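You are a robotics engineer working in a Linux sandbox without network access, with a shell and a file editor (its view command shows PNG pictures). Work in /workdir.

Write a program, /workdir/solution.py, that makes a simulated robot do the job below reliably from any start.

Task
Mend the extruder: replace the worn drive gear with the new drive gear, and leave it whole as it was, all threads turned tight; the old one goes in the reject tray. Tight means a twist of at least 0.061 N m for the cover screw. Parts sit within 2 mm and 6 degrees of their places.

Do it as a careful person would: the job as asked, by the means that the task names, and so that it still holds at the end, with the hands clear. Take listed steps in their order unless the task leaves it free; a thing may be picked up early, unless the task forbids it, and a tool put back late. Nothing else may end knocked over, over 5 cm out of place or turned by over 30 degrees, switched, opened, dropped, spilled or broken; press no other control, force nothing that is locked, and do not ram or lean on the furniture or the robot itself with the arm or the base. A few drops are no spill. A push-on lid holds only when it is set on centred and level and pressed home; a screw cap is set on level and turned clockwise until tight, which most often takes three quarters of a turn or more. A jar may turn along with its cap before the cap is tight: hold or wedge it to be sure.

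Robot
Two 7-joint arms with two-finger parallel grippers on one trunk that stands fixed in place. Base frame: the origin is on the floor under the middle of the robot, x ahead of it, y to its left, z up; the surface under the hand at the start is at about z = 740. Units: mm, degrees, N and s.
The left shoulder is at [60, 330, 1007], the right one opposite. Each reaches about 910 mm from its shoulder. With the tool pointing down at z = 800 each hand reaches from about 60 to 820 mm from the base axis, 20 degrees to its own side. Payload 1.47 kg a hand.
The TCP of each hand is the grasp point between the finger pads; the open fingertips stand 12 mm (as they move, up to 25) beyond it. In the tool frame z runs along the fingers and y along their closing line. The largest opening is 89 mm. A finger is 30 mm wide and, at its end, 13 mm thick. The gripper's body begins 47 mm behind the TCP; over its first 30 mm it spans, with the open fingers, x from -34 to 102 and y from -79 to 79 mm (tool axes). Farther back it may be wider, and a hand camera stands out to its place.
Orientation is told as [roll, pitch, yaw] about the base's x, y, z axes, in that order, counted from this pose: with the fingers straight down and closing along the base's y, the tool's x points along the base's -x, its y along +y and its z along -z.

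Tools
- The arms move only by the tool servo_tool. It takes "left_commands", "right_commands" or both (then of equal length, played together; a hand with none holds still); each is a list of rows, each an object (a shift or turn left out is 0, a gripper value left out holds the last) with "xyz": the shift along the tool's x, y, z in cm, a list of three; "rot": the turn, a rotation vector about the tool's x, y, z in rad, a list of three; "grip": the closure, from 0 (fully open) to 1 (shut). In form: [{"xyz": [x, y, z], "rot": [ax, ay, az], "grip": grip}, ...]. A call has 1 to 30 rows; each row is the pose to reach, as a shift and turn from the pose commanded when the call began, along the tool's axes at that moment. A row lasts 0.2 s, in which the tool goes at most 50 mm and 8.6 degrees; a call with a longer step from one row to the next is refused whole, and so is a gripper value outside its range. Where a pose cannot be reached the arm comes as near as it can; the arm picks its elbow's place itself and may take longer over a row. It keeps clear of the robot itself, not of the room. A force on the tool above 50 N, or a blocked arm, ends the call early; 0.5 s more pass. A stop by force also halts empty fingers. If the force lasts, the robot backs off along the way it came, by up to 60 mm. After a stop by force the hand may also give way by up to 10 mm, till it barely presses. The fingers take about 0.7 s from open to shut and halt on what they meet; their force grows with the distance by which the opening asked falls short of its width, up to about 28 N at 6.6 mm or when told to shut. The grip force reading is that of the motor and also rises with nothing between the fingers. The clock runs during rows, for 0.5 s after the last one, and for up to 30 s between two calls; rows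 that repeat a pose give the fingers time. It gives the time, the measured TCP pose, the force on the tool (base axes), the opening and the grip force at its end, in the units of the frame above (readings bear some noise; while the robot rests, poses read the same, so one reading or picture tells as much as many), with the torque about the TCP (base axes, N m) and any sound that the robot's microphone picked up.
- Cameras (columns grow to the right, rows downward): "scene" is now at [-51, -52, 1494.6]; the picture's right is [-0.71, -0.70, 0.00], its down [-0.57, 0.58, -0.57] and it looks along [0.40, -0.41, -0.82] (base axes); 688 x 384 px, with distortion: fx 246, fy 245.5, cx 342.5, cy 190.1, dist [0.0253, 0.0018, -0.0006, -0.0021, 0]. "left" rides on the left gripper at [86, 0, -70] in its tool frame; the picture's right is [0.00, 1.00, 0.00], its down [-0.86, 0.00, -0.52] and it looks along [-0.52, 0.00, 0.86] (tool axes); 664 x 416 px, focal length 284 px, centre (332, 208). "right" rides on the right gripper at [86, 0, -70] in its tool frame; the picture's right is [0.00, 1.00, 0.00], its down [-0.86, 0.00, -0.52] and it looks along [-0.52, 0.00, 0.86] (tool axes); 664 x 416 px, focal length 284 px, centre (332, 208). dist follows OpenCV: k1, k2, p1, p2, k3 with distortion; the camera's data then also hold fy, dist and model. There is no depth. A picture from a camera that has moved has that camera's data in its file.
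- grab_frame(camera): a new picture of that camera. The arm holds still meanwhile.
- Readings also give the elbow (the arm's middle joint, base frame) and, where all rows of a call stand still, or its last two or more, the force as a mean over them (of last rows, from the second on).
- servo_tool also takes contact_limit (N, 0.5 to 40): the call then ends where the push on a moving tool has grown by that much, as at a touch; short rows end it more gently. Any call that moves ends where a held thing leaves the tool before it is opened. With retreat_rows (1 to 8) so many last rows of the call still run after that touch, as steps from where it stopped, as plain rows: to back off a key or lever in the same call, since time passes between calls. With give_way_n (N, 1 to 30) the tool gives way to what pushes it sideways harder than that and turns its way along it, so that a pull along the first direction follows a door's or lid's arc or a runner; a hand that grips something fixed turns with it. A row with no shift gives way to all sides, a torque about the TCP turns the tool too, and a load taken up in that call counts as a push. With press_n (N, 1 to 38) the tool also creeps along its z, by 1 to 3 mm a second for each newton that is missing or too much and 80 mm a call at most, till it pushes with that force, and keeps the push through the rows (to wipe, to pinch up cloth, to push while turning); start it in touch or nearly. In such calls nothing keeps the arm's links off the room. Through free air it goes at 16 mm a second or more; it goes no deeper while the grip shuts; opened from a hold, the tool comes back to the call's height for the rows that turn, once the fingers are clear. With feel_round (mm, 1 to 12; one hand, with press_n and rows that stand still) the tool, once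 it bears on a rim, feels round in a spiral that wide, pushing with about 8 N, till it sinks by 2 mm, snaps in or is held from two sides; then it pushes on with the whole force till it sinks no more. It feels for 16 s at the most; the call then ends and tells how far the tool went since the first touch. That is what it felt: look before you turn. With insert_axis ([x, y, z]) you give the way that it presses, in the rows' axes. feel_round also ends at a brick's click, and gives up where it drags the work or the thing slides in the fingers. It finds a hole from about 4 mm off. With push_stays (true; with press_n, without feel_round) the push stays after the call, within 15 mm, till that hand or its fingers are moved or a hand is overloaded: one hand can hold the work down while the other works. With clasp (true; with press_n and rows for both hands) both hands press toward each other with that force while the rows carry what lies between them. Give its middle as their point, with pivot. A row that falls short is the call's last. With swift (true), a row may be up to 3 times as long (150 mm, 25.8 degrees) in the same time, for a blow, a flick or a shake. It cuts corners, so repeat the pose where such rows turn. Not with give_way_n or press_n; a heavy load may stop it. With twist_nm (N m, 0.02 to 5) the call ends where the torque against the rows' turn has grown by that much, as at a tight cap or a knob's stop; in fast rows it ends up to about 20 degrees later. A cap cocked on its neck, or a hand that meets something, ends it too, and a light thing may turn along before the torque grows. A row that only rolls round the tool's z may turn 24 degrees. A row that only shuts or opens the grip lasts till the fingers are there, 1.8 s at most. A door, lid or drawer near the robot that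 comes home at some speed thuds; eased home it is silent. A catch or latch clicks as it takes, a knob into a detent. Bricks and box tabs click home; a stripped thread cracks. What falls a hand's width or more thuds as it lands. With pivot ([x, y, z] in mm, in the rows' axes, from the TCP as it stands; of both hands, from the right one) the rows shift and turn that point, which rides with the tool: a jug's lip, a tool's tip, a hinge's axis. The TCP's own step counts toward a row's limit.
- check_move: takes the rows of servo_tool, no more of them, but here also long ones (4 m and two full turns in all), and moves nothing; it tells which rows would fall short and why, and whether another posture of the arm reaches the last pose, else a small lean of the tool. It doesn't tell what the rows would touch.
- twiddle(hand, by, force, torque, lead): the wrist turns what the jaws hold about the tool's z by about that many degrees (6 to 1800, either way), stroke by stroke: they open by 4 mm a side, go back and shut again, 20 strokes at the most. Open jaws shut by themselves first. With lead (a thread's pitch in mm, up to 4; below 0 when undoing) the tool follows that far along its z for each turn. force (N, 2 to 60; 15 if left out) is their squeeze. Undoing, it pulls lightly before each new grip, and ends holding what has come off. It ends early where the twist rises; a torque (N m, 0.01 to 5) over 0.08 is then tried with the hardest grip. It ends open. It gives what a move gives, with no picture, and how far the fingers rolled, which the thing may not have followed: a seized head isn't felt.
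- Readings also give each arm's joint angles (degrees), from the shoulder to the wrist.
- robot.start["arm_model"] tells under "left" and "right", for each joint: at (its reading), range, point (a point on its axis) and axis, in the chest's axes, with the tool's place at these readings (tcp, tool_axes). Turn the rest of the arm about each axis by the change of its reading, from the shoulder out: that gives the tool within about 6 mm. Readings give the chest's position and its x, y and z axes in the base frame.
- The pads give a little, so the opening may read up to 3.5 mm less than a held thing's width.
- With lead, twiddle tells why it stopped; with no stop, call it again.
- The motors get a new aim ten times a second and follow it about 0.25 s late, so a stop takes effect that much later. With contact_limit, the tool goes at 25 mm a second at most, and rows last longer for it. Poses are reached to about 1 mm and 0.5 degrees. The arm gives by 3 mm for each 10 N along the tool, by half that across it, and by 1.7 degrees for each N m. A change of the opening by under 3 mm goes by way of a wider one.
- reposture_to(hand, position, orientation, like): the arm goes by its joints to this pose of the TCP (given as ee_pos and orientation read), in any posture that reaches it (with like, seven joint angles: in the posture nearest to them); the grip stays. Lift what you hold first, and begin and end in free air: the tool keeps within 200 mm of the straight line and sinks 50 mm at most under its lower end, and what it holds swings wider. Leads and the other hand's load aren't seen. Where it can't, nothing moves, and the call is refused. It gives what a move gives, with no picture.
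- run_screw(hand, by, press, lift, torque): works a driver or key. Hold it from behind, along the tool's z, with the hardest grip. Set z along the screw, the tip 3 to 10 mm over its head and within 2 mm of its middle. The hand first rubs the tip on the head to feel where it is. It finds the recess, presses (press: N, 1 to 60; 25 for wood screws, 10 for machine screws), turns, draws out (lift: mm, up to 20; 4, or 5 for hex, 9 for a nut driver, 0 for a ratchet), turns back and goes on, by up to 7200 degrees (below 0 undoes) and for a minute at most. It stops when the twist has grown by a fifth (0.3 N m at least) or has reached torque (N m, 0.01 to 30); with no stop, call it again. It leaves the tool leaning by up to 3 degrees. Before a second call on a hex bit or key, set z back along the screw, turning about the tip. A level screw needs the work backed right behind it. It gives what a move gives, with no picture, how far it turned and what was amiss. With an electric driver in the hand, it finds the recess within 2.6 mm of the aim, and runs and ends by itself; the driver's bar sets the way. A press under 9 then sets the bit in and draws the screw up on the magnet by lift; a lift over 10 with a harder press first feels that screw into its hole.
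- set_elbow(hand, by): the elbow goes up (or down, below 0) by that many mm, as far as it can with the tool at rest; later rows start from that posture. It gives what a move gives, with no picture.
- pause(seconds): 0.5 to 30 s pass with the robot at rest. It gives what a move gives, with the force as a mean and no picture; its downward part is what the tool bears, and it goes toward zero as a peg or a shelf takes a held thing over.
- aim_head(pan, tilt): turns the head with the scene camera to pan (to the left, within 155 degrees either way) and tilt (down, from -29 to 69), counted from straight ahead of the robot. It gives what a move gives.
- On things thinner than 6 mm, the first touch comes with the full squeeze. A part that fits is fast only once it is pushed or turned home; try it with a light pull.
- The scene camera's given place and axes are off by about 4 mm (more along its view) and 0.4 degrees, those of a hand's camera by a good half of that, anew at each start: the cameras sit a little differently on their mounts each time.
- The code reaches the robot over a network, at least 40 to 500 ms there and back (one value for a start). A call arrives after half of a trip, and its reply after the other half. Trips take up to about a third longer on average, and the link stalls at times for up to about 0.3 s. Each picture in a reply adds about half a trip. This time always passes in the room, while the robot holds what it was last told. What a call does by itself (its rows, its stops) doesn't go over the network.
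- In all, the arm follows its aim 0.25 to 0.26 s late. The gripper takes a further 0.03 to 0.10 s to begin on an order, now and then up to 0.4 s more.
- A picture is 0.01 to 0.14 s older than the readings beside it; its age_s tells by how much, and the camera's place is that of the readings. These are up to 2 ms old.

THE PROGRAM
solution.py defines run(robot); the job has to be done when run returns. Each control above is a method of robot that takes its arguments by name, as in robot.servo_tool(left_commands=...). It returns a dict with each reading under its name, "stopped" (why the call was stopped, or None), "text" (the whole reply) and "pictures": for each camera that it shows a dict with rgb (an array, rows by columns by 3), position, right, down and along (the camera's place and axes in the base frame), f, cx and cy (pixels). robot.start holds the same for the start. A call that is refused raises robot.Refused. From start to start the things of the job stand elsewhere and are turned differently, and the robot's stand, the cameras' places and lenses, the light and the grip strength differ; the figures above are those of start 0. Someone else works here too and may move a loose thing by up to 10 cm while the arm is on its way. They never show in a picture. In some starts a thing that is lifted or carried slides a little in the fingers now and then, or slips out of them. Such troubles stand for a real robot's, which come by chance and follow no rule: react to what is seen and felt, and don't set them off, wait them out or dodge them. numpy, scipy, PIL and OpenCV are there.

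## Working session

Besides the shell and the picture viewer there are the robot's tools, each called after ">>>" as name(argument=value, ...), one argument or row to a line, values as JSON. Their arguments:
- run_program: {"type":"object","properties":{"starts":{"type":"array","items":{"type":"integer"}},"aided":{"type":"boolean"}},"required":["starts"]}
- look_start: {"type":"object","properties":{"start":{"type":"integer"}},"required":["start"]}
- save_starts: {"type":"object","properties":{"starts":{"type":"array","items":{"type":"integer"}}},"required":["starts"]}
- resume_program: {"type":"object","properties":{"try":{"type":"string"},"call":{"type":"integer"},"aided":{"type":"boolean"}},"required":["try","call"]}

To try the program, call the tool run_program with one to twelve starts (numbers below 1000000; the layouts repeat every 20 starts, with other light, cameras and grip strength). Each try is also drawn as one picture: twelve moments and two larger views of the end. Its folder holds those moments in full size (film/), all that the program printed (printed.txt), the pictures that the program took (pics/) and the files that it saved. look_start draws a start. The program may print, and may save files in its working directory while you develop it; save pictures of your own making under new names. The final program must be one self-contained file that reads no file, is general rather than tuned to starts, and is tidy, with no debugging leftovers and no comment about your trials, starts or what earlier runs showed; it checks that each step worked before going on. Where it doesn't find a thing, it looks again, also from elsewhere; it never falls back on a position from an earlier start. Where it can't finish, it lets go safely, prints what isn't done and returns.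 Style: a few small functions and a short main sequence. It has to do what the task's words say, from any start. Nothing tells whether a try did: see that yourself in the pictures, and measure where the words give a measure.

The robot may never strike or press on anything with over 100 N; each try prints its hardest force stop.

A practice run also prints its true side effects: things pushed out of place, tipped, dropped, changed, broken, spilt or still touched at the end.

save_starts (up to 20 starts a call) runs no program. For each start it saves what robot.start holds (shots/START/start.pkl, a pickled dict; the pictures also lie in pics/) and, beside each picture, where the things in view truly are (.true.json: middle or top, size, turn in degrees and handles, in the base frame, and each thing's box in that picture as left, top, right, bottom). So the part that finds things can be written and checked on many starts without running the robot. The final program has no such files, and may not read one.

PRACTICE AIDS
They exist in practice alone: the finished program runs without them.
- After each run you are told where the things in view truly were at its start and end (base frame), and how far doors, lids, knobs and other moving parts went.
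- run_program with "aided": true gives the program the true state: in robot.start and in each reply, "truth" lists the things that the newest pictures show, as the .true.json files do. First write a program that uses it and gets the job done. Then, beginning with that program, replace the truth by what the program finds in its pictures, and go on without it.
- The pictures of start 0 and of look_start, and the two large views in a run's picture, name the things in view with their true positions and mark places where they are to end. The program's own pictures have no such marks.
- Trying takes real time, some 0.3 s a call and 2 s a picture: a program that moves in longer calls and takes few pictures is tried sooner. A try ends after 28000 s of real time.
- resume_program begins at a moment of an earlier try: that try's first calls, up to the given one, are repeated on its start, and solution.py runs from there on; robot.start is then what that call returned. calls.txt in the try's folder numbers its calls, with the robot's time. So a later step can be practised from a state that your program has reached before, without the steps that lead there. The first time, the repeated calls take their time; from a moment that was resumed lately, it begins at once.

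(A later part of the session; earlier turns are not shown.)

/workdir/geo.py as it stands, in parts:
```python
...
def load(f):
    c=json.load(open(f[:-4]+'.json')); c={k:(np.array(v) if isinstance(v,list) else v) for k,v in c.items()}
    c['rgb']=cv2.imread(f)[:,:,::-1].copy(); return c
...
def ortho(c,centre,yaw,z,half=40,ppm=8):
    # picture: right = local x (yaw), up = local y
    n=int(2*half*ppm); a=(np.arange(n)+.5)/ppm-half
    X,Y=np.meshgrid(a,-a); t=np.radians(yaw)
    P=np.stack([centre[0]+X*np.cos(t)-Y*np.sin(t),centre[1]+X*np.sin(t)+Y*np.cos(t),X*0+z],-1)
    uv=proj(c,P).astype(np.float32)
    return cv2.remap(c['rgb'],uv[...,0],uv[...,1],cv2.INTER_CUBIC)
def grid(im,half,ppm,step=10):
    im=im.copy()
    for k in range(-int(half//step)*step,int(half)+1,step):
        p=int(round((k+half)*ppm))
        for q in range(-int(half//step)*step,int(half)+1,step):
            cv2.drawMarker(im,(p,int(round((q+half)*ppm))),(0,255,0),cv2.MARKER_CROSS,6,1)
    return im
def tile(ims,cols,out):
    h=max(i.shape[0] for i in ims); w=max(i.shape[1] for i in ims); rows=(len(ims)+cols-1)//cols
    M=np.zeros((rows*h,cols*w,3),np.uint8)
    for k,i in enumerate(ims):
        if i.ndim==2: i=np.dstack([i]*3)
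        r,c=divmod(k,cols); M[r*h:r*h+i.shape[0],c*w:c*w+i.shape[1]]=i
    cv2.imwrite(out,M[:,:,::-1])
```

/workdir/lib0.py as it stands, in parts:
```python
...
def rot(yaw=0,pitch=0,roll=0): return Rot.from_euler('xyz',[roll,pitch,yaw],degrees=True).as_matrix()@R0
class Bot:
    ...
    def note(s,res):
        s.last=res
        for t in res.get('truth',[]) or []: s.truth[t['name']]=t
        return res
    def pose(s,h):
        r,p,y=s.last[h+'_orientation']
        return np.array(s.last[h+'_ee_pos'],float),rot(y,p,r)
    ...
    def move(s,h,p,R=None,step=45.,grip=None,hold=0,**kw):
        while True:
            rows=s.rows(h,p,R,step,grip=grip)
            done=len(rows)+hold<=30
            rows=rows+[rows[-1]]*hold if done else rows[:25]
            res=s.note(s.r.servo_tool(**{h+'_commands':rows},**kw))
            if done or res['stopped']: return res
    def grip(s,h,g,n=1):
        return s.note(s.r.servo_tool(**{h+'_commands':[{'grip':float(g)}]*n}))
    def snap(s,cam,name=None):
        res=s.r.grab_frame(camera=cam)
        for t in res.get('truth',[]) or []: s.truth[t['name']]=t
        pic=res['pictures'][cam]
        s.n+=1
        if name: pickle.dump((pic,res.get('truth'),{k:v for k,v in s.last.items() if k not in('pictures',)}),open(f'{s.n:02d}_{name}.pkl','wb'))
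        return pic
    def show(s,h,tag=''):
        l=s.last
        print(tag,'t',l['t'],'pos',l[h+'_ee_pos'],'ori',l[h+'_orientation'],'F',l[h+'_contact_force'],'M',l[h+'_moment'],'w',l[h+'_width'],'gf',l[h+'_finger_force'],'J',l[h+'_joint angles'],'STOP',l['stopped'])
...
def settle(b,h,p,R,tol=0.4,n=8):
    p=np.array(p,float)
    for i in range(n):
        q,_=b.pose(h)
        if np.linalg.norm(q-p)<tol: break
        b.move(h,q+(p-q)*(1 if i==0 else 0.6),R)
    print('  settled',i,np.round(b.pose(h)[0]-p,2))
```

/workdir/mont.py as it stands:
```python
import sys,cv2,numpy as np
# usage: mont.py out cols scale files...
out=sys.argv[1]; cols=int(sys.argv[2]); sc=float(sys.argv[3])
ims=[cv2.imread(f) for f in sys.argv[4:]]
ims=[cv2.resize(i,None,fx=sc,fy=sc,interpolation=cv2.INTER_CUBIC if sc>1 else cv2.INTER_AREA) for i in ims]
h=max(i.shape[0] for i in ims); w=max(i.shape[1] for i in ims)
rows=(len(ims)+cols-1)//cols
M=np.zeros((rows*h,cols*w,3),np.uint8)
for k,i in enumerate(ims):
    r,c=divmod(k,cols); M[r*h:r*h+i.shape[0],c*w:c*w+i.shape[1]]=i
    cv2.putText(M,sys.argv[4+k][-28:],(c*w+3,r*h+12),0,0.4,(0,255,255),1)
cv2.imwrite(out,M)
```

View /workdir/v/a.png

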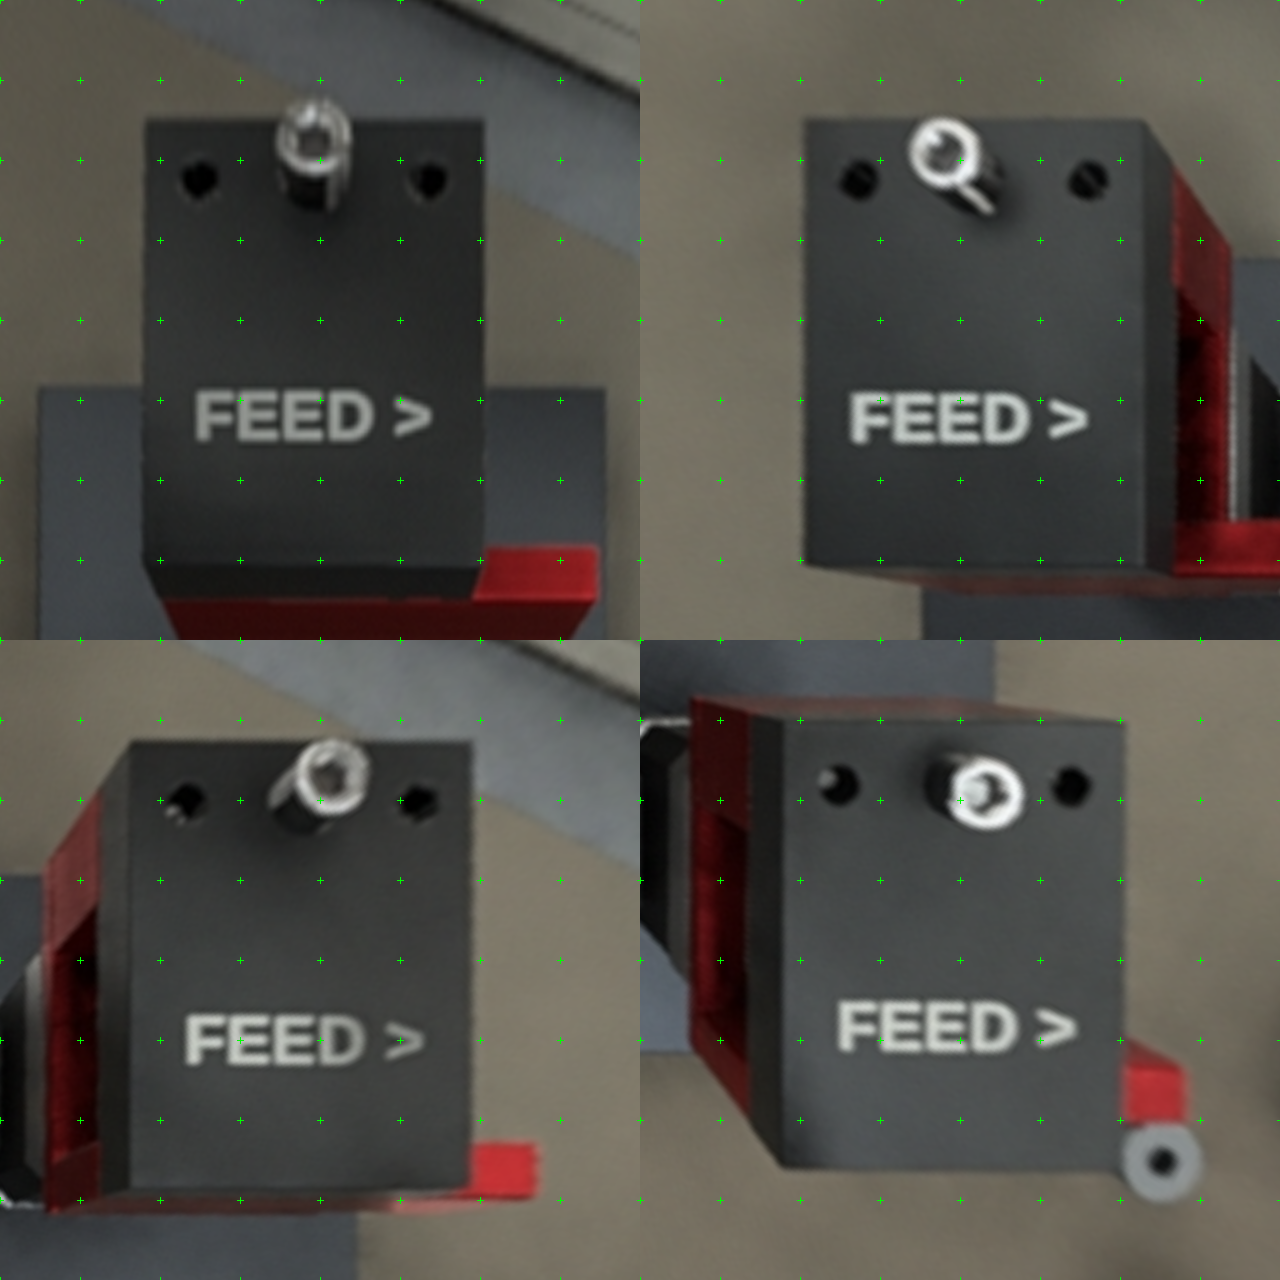

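```bash
cd /workdir; cat runs/006_start2/calls.txt | tail -8; cat > ex5.py <<'E'
def tr(b,*names):
    for n in names:
        t=b.truth.get(n)
        if t: print('    T',n,t['centre'],t['size'],t['yaw'],t['tilt'],t['foot_top_z'])
def run(robot):
    b=Bot(robot); h='right'
    b.note(robot.pause(seconds=0.5))
    p,R=b.pose(h)
    b.move(h,p-[0,0,4],R,step=0.5,contact_limit=2); b.show(h,'down')
    b.grip(h,0.8); b.snap(h,'rel'); tr(b,'cover screw','extruder cover')
    b.move(h,p+[0,0,25],R)
    R=rot(26)
    b.move(h,[438.5,26.5,890],R,grip=0.35); b.snap(h,'over')
    b.move(h,[438.5,26.5,855],R); settle(b,h,[438.5,26.5,845.5],R)
    b.grip(h,1); b.show(h,'shut'); b.snap(h,'cov')
    p,R=b.pose(h)
    for i in range(1,5):
        b.move(h,p+[0,0,3*i],R,step=1); b.show(h,'lift')
    b.move(h,p+[0,0,40],R,step=5); b.show(h,'lift');b.snap(h,'covup'); tr(b,'cover screw','extruder cover','extruder','worn drive gear')
    b.move(h,[310,0,885],rot(0))
    b.move(h,[310,0,790],rot(0));b.snap(h,'covdown');
    b.move(h,[310,0,765],rot(0),step=1,contact_limit=4); b.show(h,'set');b.snap(h,'covdown');tr(b,'cover screw','extruder cover')
    b.grip(h,0.35); b.move(h,[310,0,810],rot(0));b.snap(h,'covdown');tr(b,'cover screw','extruder cover')
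    b.move(h,[310,0,890],rot(0),grip=0)
    for y,pt in ((26,0),(-19,0),(-64,0),(-64,25),(-110,0),(-154,0),(-154,25)):
        R=rot(y,pt); b.move(h,np.array([437,26,815])-R@[0,0,40],R); b.snap(h,'open')
    b.move(h,[437,26,900],rot(-60))
    print(b.truth)
E
cat lib0.py ex5.py > solution.py
```

```text
41 107.3 s grab_frame
42 108.8 s pause
43 178.6 s twiddle
44 179.0 s grab_frame
45 221.0 s twiddle
46 221.4 s grab_frame
47 223.6 s servo_tool
48 224.0 s grab_frame
```

>>> resume_program(
  try="006_start2",
  call=46,
  aided=true,
)

```text
start 2: the program ran to its end; ended at 284 s after 45 calls; force stops 0; side effects: none; picture: runs/007_start2/film.png
truly, at the start (base frame, mm): extruder middle [437.0, 26.0, 786.0], turned -64.0 degrees; extruder cover middle [439.0, 26.0, 824.0], turned -64.0 degrees; new drive gear middle [253.0, 117.0, 755.0], turned 148.0 degrees; cover screw middle [456.0, 35.0, 823.0], turned -64.0 degrees; reject top [465.0, -171.0, 752.0], turned -91.0 degrees; hex screwdriver middle [325.0, -159.0, 809.0], turned -91.0 degrees; reject tray middle [465.0, -171.0, 759.0], turned -91.0 degrees; extruder kit board middle [387.0, 30.0, 770.0], turned -91.0 degrees; extruder leaflet middle [679.0, 24.0, 873.0], turned -90.0 degrees
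truly, at the end (base frame, mm): extruder middle [437.0, 26.0, 786.0], turned -64.0 degrees; extruder cover middle [311.0, -1.0, 752.0], turned -90.0 degrees; new drive gear middle [253.0, 117.0, 755.0], turned 148.0 degrees; cover screw middle [330.0, -1.0, 758.0], turned 48.0 degrees; worn drive gear middle [437.0, 26.0, 812.0], turned -64.0 degrees; reject top [465.0, -171.0, 752.0], turned -91.0 degrees; extruder kit board middle [387.0, 30.0, 770.0], turned -91.0 degrees; hex screwdriver middle [325.0, -159.0, 809.0], turned -91.0 degrees; extruder leaflet middle [679.0, 24.0, 873.0], turned -90.0 degrees; reject tray middle [465.0, -171.0, 759.0], turned -91.0 degrees
0, 864.0] [8.0, 8.0, 21.0] 72.0 0 [854.0, 875.0]
    T extruder cover [440.0, 27.0, 865.0] [42.0, 55.0, 9.0] -64.0 0 [861.0, 870.0]
    T extruder [437.0, 26.0, 786.0] [120.0, 100.0, 77.0] -64.0 0 [748.0, 825.0]
    T worn drive gear [437.0, 26.0, 812.0] [16.0, 16.0, 15.0] -64.0 0 [804.0, 819.0]
set t 258.2 pos [310.2, -1.3, 773.5] ori [-0.1, -0.1, 0.3] F [-0.2, -0.1, -0.4] M [-0.01, 0.0, 0.01] w 41.9 gf 26.2 J [2.0, 17.0, 48.6, 139.9, -25.3, 31.3, -109.0] STOP stopped in row 20 (right hand): the force on the tool changed by as much as was asked; the commanded pose now lies on the row's line, as far along as the tool got
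    T cover screw [330.0, -1.0, 758.0] [8.0, 8.0, 21.0] 48.0 0 [748.0, 769.0]
    T extruder cover [311.0, -1.0, 753.0] [42.0, 55.0, 9.0] -90.0 0 [748.0, 757.0]
    T cover screw [330.0, -1.0, 758.0] [8.0, 8.0, 21.0] 48.0 0 [748.0, 769.0]
    T extruder cover [311.0, -1.0, 752.0] [42.0, 55.0, 9.0] -90.0 0 [748.0, 757.0]
{'extruder': {'name': 'extruder', 'centre': [437.0, 26.0, 786.0], 'size': [120.0, 100.0, 77.0], 'yaw': -64.0, 'tilt': 0, 'foot_top_z': [748.0, 825.0]}, 'extruder cover': {'name': 'extruder cover', 'centre': [311.0, -1.0, 752.0], 'size': [42.0, 55.0, 9.0], 'yaw': -90.0, 'tilt': 0, 'foot_top_z': [748.0, 757.0]}, 'new drive gear': {'name': 'new drive gear', 'centre': [253.0, 117.0, 755.0], 'size': [16.0, 16.0, 15.0], 'yaw': 148.0, 'tilt': 0, 'foot_top_z': [748.0, 763.0]}, 'cover screw': {'name': 'cover screw', 'centre': [330.0, -1.0, 758.0], 'size': [8.0, 8.0, 21.0], 'yaw': 48.0, 'tilt': 0, 'foot_top_z': [748.0, 769.0]}, 'reject': {'name': 'reject', 'top': [465.0, -171.0, 752.0], 'size': [84.0, 64.0], 'yaw': -91.0}, 'extruder kit board': {'name': 'extruder kit board', 'centre': [387.0, 30.0, 770.0], 'size': [700.0, 320.0, 60.0], 'yaw': -91.0, 'tilt': 0, 'foot_top_z': [740.0, 800.0]}, 'extruder leaflet': {'name': 'extruder leaflet', 'centre': [679.0, 24.0, 873.0], 'size': [420.0, 193.0, 265.0], 'yaw': -90.0, 'tilt': 0, 'foot_top_z': [740.0, 1005.0]}, 'reject tray': {'name': 'reject tray', 'centre': [465.0, -171.0, 759.0], 'size': [90.0, 70.0, 22.0], 'yaw': -91.0, 'tilt': 0, 'foot_top_z': [748.0, 770.0]}, 'hex screwdriver': {'name': 'hex screwdriver', 'centre': [325.0, -159.0, 809.0], 'size': [27.0, 23.0, 118.0], 'yaw': -91.0, 'tilt': 0, 'foot_top_z': [750.0, 868.0]}, 'worn drive gear': {'name': 'worn drive gear', 'centre': [437.0, 26.0, 812.0], 'size': [16.0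, 16.0, 15.0], 'yaw': -64.0, 'tilt': 0, 'foot_top_z': [804.0, 819.0]}}
```

```bash
cd /workdir; head -24 runs/007_start2/printed.txt | cut -c1-190; P=runs/007_start2/pics; ls $P/*.png; L=($(ls $P/*_right.png | tail -14)); python3 mont.py v/a.png 3 0.95 ${L[@]:0:7}; python3 mont.py v/b.png 2 1.4 ${L[@]:7:4};python3 mont.py v/c.png 2 1.4 ${L[@]:11:3}
```

```text
down t 225.2 pos [456.1, 35.3, 859.9] ori [-0.2, -0.8, 55.8] F [1.8, 1.7, -1.1] M [0.04, -0.01, -0.12] w 8.3 gf 26.4 J [-1.8, 28.5, 49.9, 109.4, -26.9, 53.7, -174.8] STOP stopped in row 8 (r
    T cover screw [456.0, 35.0, 828.0] [8.0, 8.0, 21.0] 72.0 0 [818.0, 839.0]
    T extruder cover [438.0, 27.0, 824.0] [42.0, 55.0, 9.0] -64.0 0 [820.0, 829.0]
  settled 5 [0.2 0.1 0.2]
shut t 238.3 pos [438.7, 26.1, 845.4] ori [-0.1, 0.2, 25.9] F [-0.4, 0.3, -0.1] M [-0.01, -0.04, -0.01] w 41.9 gf 25.4 J [-0.1, 25.9, 47.3, 113.8, -24.5, 50.8, -145.6] STOP None
lift t 240.5 pos [439.1, 26.5, 847.6] ori [-0.1, 0.2, 25.9] F [-0.1, 0.2, 1.2] M [0.01, -0.03, -0.03] w 41.9 gf 26.1 J [-0.2, 25.8, 47.4, 113.6, -24.3, 51.2, -145.8] STOP None
lift t 242.9 pos [437.4, 27.2, 852.4] ori [-0.1, 0.2, 25.9] F [-0.2, 0.5, -0.5] M [-0.01, 0.01, 0.0] w 41.9 gf 25.8 J [-0.5, 25.1, 47.9, 113.6, -23.7, 51.7, -146.0] STOP None
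lift t 245.2 pos [439.6, 26.1, 853.3] ori [-0.1, 0.2, 25.9] F [-1.2, 0.4, -0.1] M [0.0, -0.02, 0.02] w 41.9 gf 26.0 J [-0.6, 25.2, 47.9, 113.3, -23.7, 51.9, -146.2] STOP None
lift t 247.0 pos [438.1, 25.0, 857.4] ori [-0.1, 0.2, 25.9] F [0.1, 0.1, 0.0] M [-0.01, 0.0, -0.01] w 41.9 gf 25.9 J [-1.1, 24.4, 48.3, 113.6, -23.1, 52.2, -146.6] STOP None
lift t 249.1 pos [440.0, 26.8, 885.9] ori [-0.1, 0.2, 25.9] F [-0.2, 0.0, -1.0] M [-0.02, -0.02, 0.01] w 41.9 gf 25.8 J [-2.3, 22.1, 50.1, 111.4, -20.4, 56.0, -148.4] STOP None
    T cover screw [457.0, 35.0, 864.0] [8.0, 8.0, 21.0] 72.0 0 [854.0, 875.0]
    T extruder cover [440.0, 27.0, 865.0] [42.0, 55.0, 9.0] -64.0 0 [861.0, 870.0]
    T extruder [437.0, 26.0, 786.0] [120.0, 100.0, 77.0] -64.0 0 [748.0, 825.0]
    T worn drive gear [437.0, 26.0, 812.0] [16.0, 16.0, 15.0] -64.0 0 [804.0, 819.0]
set t 258.2 pos [310.2, -1.3, 773.5] ori [-0.1, -0.1, 0.3] F [-0.2, -0.1, -0.4] M [-0.01, 0.0, 0.01] w 41.9 gf 26.2 J [2.0, 17.0, 48.6, 139.9, -25.3, 31.3, -109.0] STOP stopped in row 20 (ri
    T cover screw [330.0, -1.0, 758.0] [8.0, 8.0, 21.0] 48.0 0 [748.0, 769.0]
    T extruder cover [311.0, -1.0, 753.0] [42.0, 55.0, 9.0] -90.0 0 [748.0, 757.0]
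    T cover screw [330.0, -1.0, 758.0] [8.0, 8.0, 21.0] 48.0 0 [748.0, 769.0]
    T extruder cover [311.0, -1.0, 752.0] [42.0, 55.0, 9.0] -90.0 0 [748.0, 757.0]
{'extruder': {'name': 'extruder', 'centre': [437.0, 26.0, 786.0], 'size': [120.0, 100.0, 77.0], 'yaw': -64.0, 'tilt': 0, 'foot_top_z': [748.0, 825.0]}, 'extruder cover': {'name': 'extruder c
runs/007_start2/pics/060_right.png
runs/007_start2/pics/064_right.png
runs/007_start2/pics/067_right.png
runs/007_start2/pics/076_right.png
runs/007_start2/pics/083_right.png
runs/007_start2/pics/086_right.png
runs/007_start2/pics/088_right.png
runs/007_start2/pics/092_right.png
runs/007_start2/pics/095_right.png
runs/007_start2/pics/097_right.png
runs/007_start2/pics/099_right.png
runs/007_start2/pics/101_right.png
runs/007_start2/pics/104_right.png
runs/007_start2/pics/106_right.png
runs/007_start2/pics/108_right.png
```

View /workdir/v/a.png

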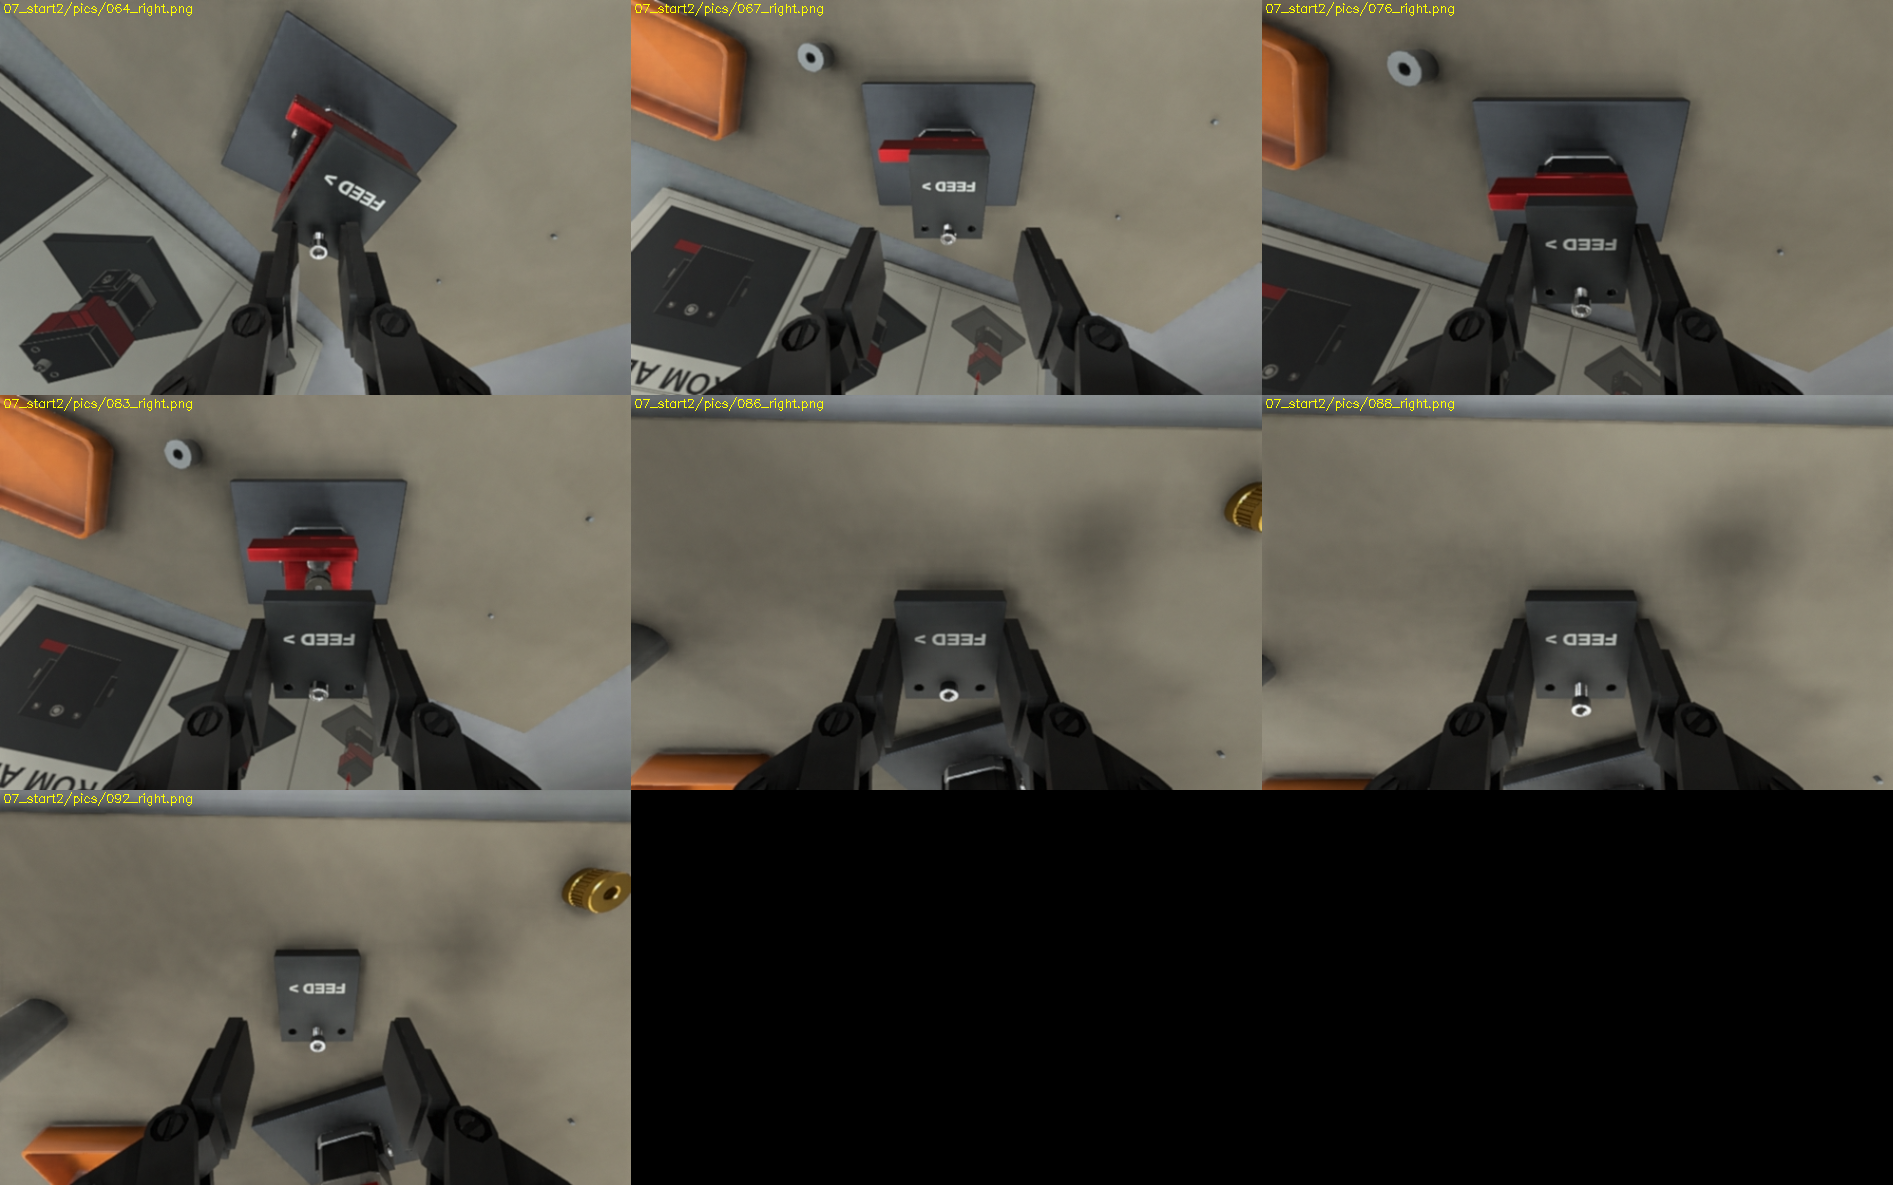

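View /workdir/v/b.png

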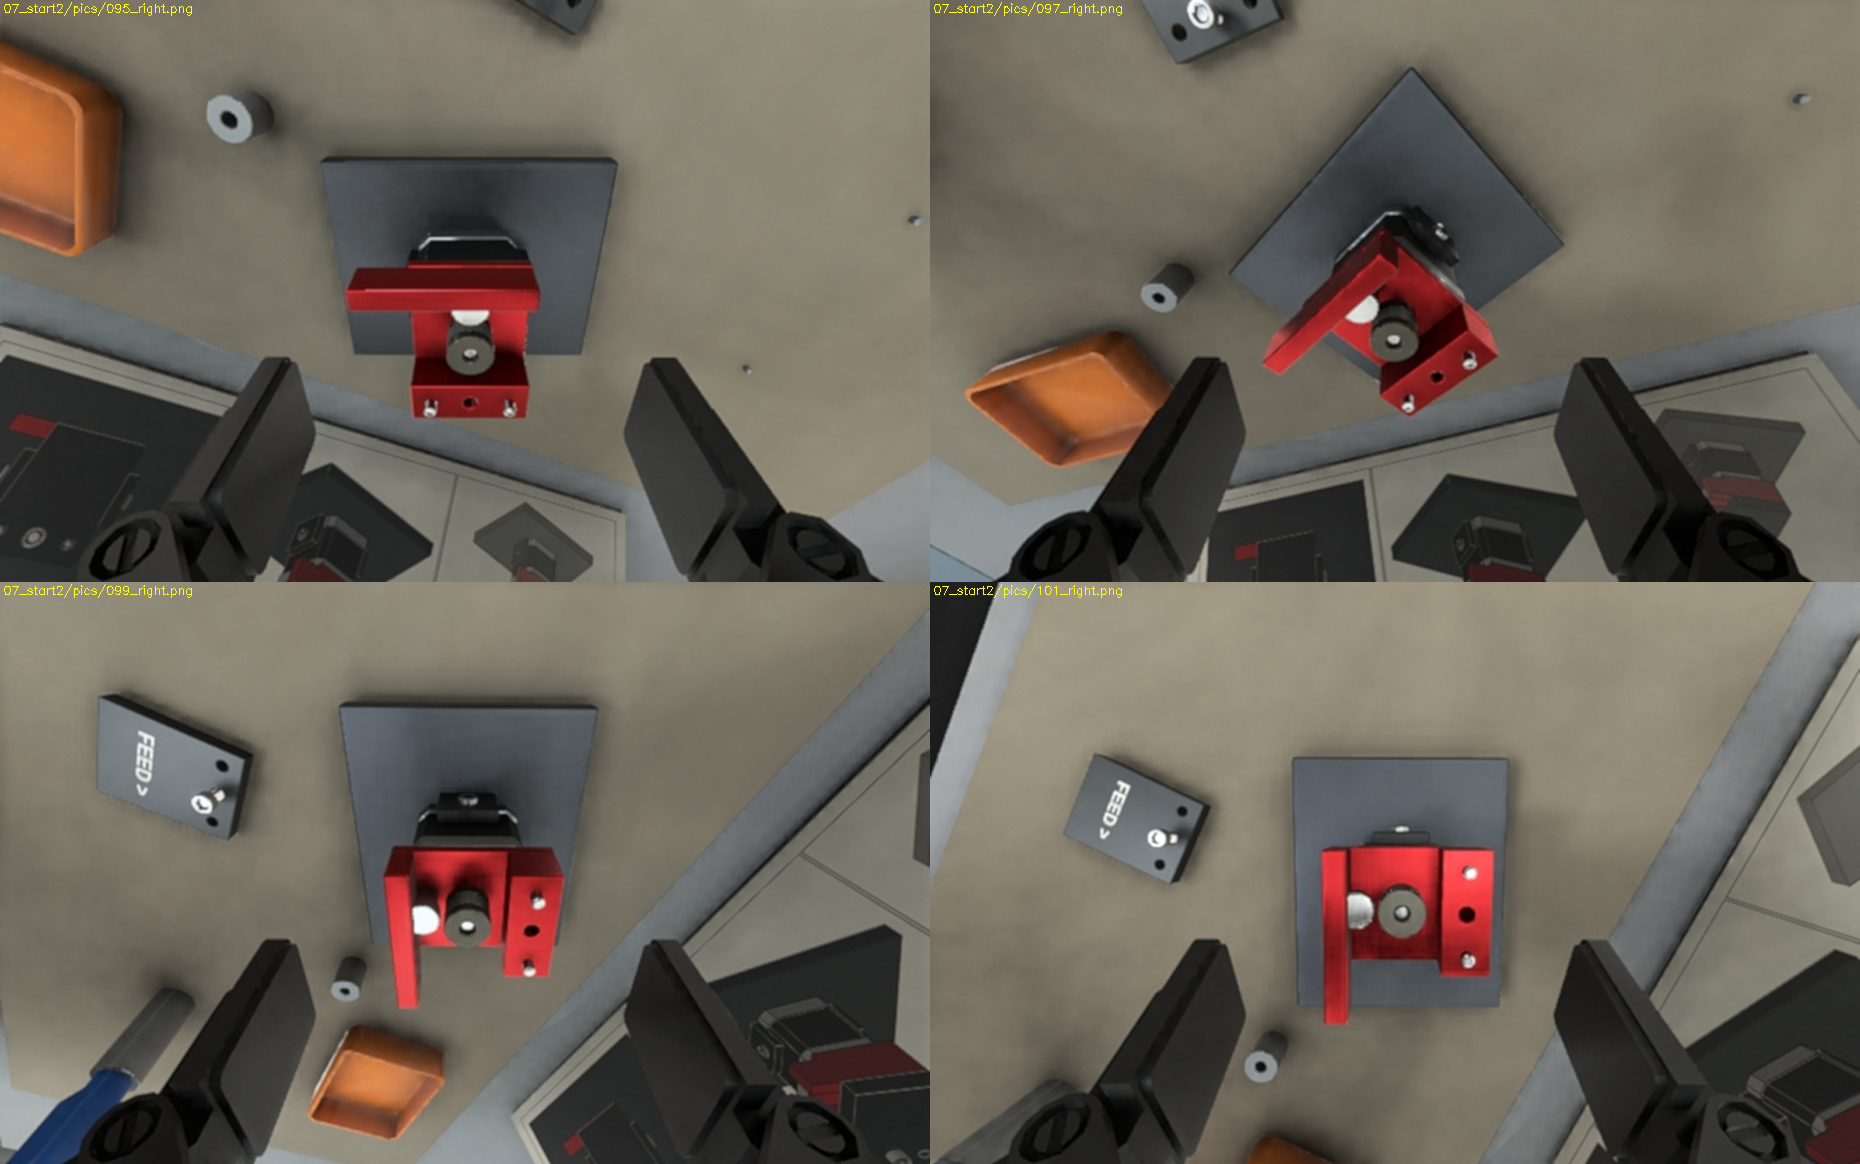

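```bash
cd /workdir; python3 - <<'E'
from geo import *
P='runs/007_start2/pics/'
cs=[load(P+n+'_right.png') for n in('095','099','101','104','106','108')]
tile([grid(ortho(x,[437,26],-64,820,40,8),40,8) for x in cs],3,'v/a.png')
c=load('runs/003_start2/pics/034_right.png'); c2=load(P+'092_right.png')
tile([cv2.resize(c['rgb'][225:295,300:370],None,fx=9,fy=9,interpolation=cv2.INTER_CUBIC),cv2.resize(c2['rgb'][70:140,590:660],None,fx=9,fy=9,interpolation=cv2.INTER_CUBIC),cv2.resize(cs[0]['rgb'][120:190,594:664],None,fx=9,fy=9,interpolation=cv2.INTER_CUBIC)],3,'v/b.png')
E
```

```text
(no output)
```

View /workdir/v/a.png

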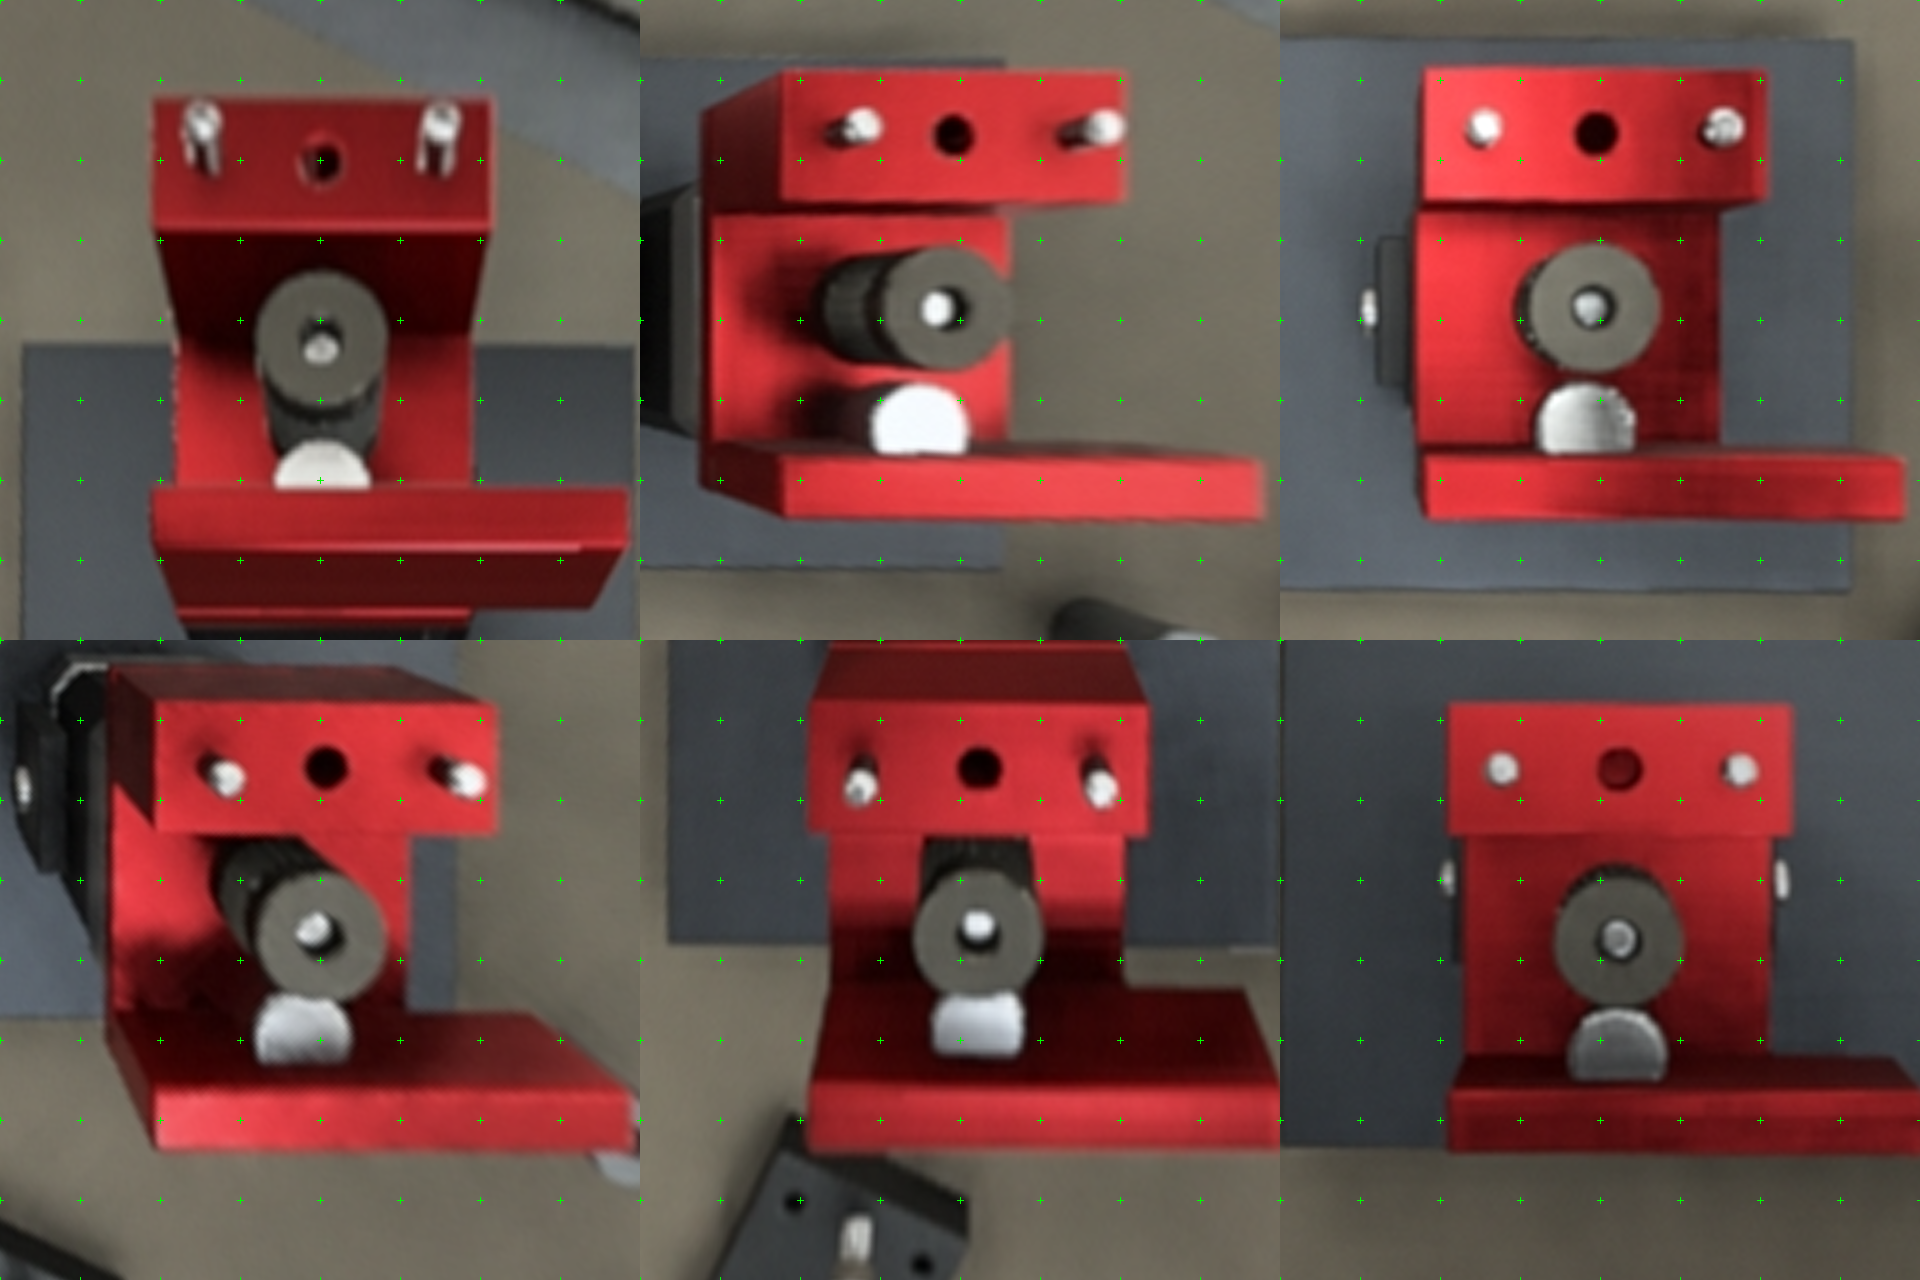

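View /workdir/v/b.png

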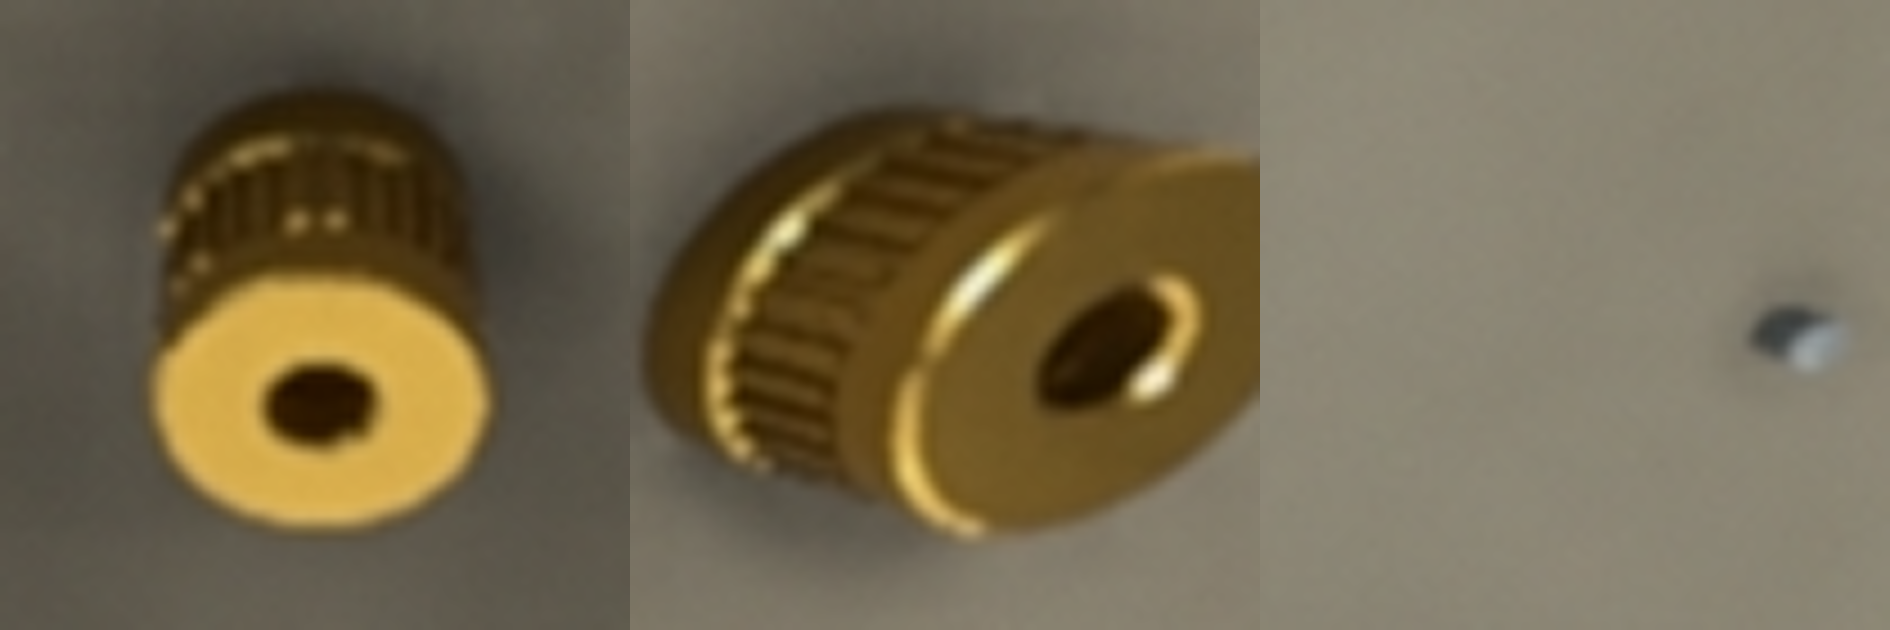

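```bash
cd /workdir; python3 - <<'E'
import pickle,numpy as np
from lib0 import rot
for s in range(20):
    d=pickle.load(open(f'shots/{s}/start.pkl','rb'))
    o=[]
    for h in('left','right'):
        c=d['pictures'][h]; r,p,y=d[h+'_orientation']; R=rot(y,p,r)
        o.append((np.round(R.T@(c['position']-d[h+'_ee_pos']),1),np.round(R.T@c['along'],3),c['f'],c['cx'],c['cy'],c.get('dist'),c['rgb'].shape[:2]))
    c=d['pictures']['scene']
    print(s,*o[0],'|',*o[1],'|',c['f'],c['dist'][:2],c['position'])
E
python3 mont.py v/a.png 4 0.7 shots/{0,1,2,3,4,5,6,7,8,9,10,11,12,13,14,15,16,17,18,19}/pics/000_left.png
```

```text
0 [ 85.7   0.3 -69.9] [-0.517  0.     0.856] 284.4 332.0 208.0 None (416, 664) | [ 85.8   0.3 -70.1] [-0.517 -0.     0.856] 284.4 332.0 208.0 None (416, 664) | 246.0 [0.0253 0.0018] [ -51.   -52.  1494.6]
1 [ 85.2  -0.2 -69.9] [-0.518  0.     0.855] 284.4 332.0 208.0 None (416, 664) | [ 85.2  -0.1 -70.1] [-0.518  0.001  0.855] 284.4 332.0 208.0 None (416, 664) | 296.9 [0.0253 0.0018] [ -31.8   -7.7 1492. ]
2 [ 85.9  -0.6 -69.8] [-0.518 -0.002  0.855] 284.4 332.0 208.0 None (416, 664) | [ 85.5  -0.6 -69.9] [-0.518 -0.002  0.855] 284.4 332.0 208.0 None (416, 664) | 294.8 [0.0253 0.0018] [ -34.4    5.7 1489. ]
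3 [ 86.   -0.3 -69.9] [-0.517 -0.     0.856] 284.4 332.0 208.0 None (416, 664) | [ 85.8  -0.4 -69.8] [-0.517 -0.001  0.856] 284.4 332.0 208.0 None (416, 664) | 257.0 [0.0253 0.0018] [ -32.4  -13.7 1492.4]
4 [ 86.1   0.  -69.8] [-0.516 -0.     0.857] 284.4 332.0 208.0 None (416, 664) | [ 85.9  -0.7 -69.9] [-0.516  0.     0.856] 284.4 332.0 208.0 None (416, 664) | 315.4 [0.0253 0.0018] [ -32.8   -5.2 1490.6]
5 [ 85.8   0.  -70.2] [-0.516  0.002  0.857] 284.4 332.0 208.0 None (416, 664) | [ 86.1  -0.6 -70. ] [-0.516  0.002  0.857] 284.4 332.0 208.0 None (416, 664) | 248.6 [0.0253 0.0018] [ -32.1  -14.4 1492.9]
6 [ 85.5   0.5 -69.9] [-0.517 -0.001  0.856] 284.4 332.0 208.0 None (416, 664) | [ 85.9   0.3 -70. ] [-0.517 -0.     0.856] 284.4 332.0 208.0 None (416, 664) | 251.8 [0.0253 0.0018] [ -32.3   -1.7 1491. ]
7 [ 85.6  -0.4 -69.9] [-0.519 -0.001  0.855] 284.4 332.0 208.0 None (416, 664) | [ 85.3  -0.3 -70.3] [-0.519 -0.     0.855] 284.4 332.0 208.0 None (416, 664) | 249.3 [0.0253 0.0018] [ -37.1   19.3 1488.9]
8 [ 85.4  -0.4 -69.8] [-0.519  0.     0.855] 284.4 332.0 208.0 None (416, 664) | [ 85.2  -0.1 -70. ] [-0.519  0.     0.855] 284.4 332.0 208.0 None (416, 664) | 244.4 [0.0253 0.0018] [ -27.8   13.6 1497.9]
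9 [ 86.1   0.1 -69.7] [-0.518  0.001  0.856] 284.4 332.0 208.0 None (416, 664) | [ 86.1  -0.1 -69.9] [-0.518  0.002  0.856] 284.4 332.0 208.0 None (416, 664) | 286.0 [0.0253 0.0018] [ -25.7    8.8 1499.8]
10 [ 85.7  -0.5 -70.1] [-0.516  0.     0.856] 284.4 332.0 208.0 None (416, 664) | [ 85.3  -0.5 -70.2] [-0.517  0.     0.856] 284.4 332.0 208.0 None (416, 664) | 269.1 [0.0253 0.0018] [ -28.3   14.5 1497.5]
11 [ 85.6  -0.4 -70.1] [-0.518 -0.     0.856] 284.4 332.0 208.0 None (416, 664) | [ 85.3  -0.5 -70.1] [-0.518  0.     0.856] 284.4 332.0 208.0 None (416, 664) | 288.0 [0.0253 0.0018] [ -30.5  -32.1 1501.9]
12 [ 85.2  -0.4 -69.8] [-0.516  0.     0.856] 284.4 332.0 208.0 None (416, 664) | [ 85.   -0.1 -70.1] [-0.517  0.     0.856] 284.4 332.0 208.0 None (416, 664) | 252.6 [0.0253 0.0018] [ -30.8   15.9 1494.8]
13 [ 86.2  -0.2 -70.2] [-0.517 -0.     0.856] 284.4 332.0 208.0 None (416, 664) | [ 86.1  -0.5 -69.9] [-0.517 -0.     0.856] 284.4 332.0 208.0 None (416, 664) | 254.1 [0.0253 0.0018] [ -28.2   14.6 1497.6]
14 [ 85.4   0.1 -69.9] [-0.518 -0.001  0.856] 284.4 332.0 208.0 None (416, 664) | [ 85.4   0.2 -69.9] [-0.518 -0.002  0.855] 284.4 332.0 208.0 None (416, 664) | 277.3 [0.0253 0.0018] [ -40.3   11.  1484.1]
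15 [ 85.4  -0.5 -70.1] [-0.518  0.     0.855] 284.4 332.0 208.0 None (416, 664) | [ 85.3   0.  -70.2] [-0.518 -0.     0.856] 284.4 332.0 208.0 None (416, 664) | 259.5 [0.0253 0.0018] [ -32.2    5.9 1491.5]
16 [ 86.   -0.3 -69.9] [-0.516  0.002  0.857] 284.4 332.0 208.0 None (416, 664) | [ 85.7  -0.6 -70. ] [-0.516  0.002  0.856] 284.4 332.0 208.0 None (416, 664) | 299.1 [0.0253 0.0018] [-2.7600e+01  9.0000e-01  1.4965e+03]
17 [ 85.4   0.4 -69.9] [-0.517  0.     0.856] 284.4 332.0 208.0 None (416, 664) | [ 85.7   0.5 -69.9] [-0.517  0.001  0.856] 284.4 332.0 208.0 None (416, 664) | 310.7 [0.0253 0.0018] [ -32.    12.1 1492.6]
18 [ 85.9   0.4 -69.8] [-0.518  0.     0.856] 284.4 332.0 208.0 None (416, 664) | [ 86.    0.1 -69.9] [-0.518  0.     0.856] 284.4 332.0 208.0 None (416, 664) | 246.7 [0.0253 0.0018] [ -33.2   13.6 1491.5]
19 [ 86.1  -0.1 -70.1] [-0.517  0.001  0.856] 284.4 332.0 208.0 None (416, 664) | [ 86.    0.1 -70.1] [-0.516  0.001  0.856] 284.4 332.0 208.0 None (416, 664) | 267.5 [0.0253 0.0018] [ -34.6   23.3 1492.8]
```

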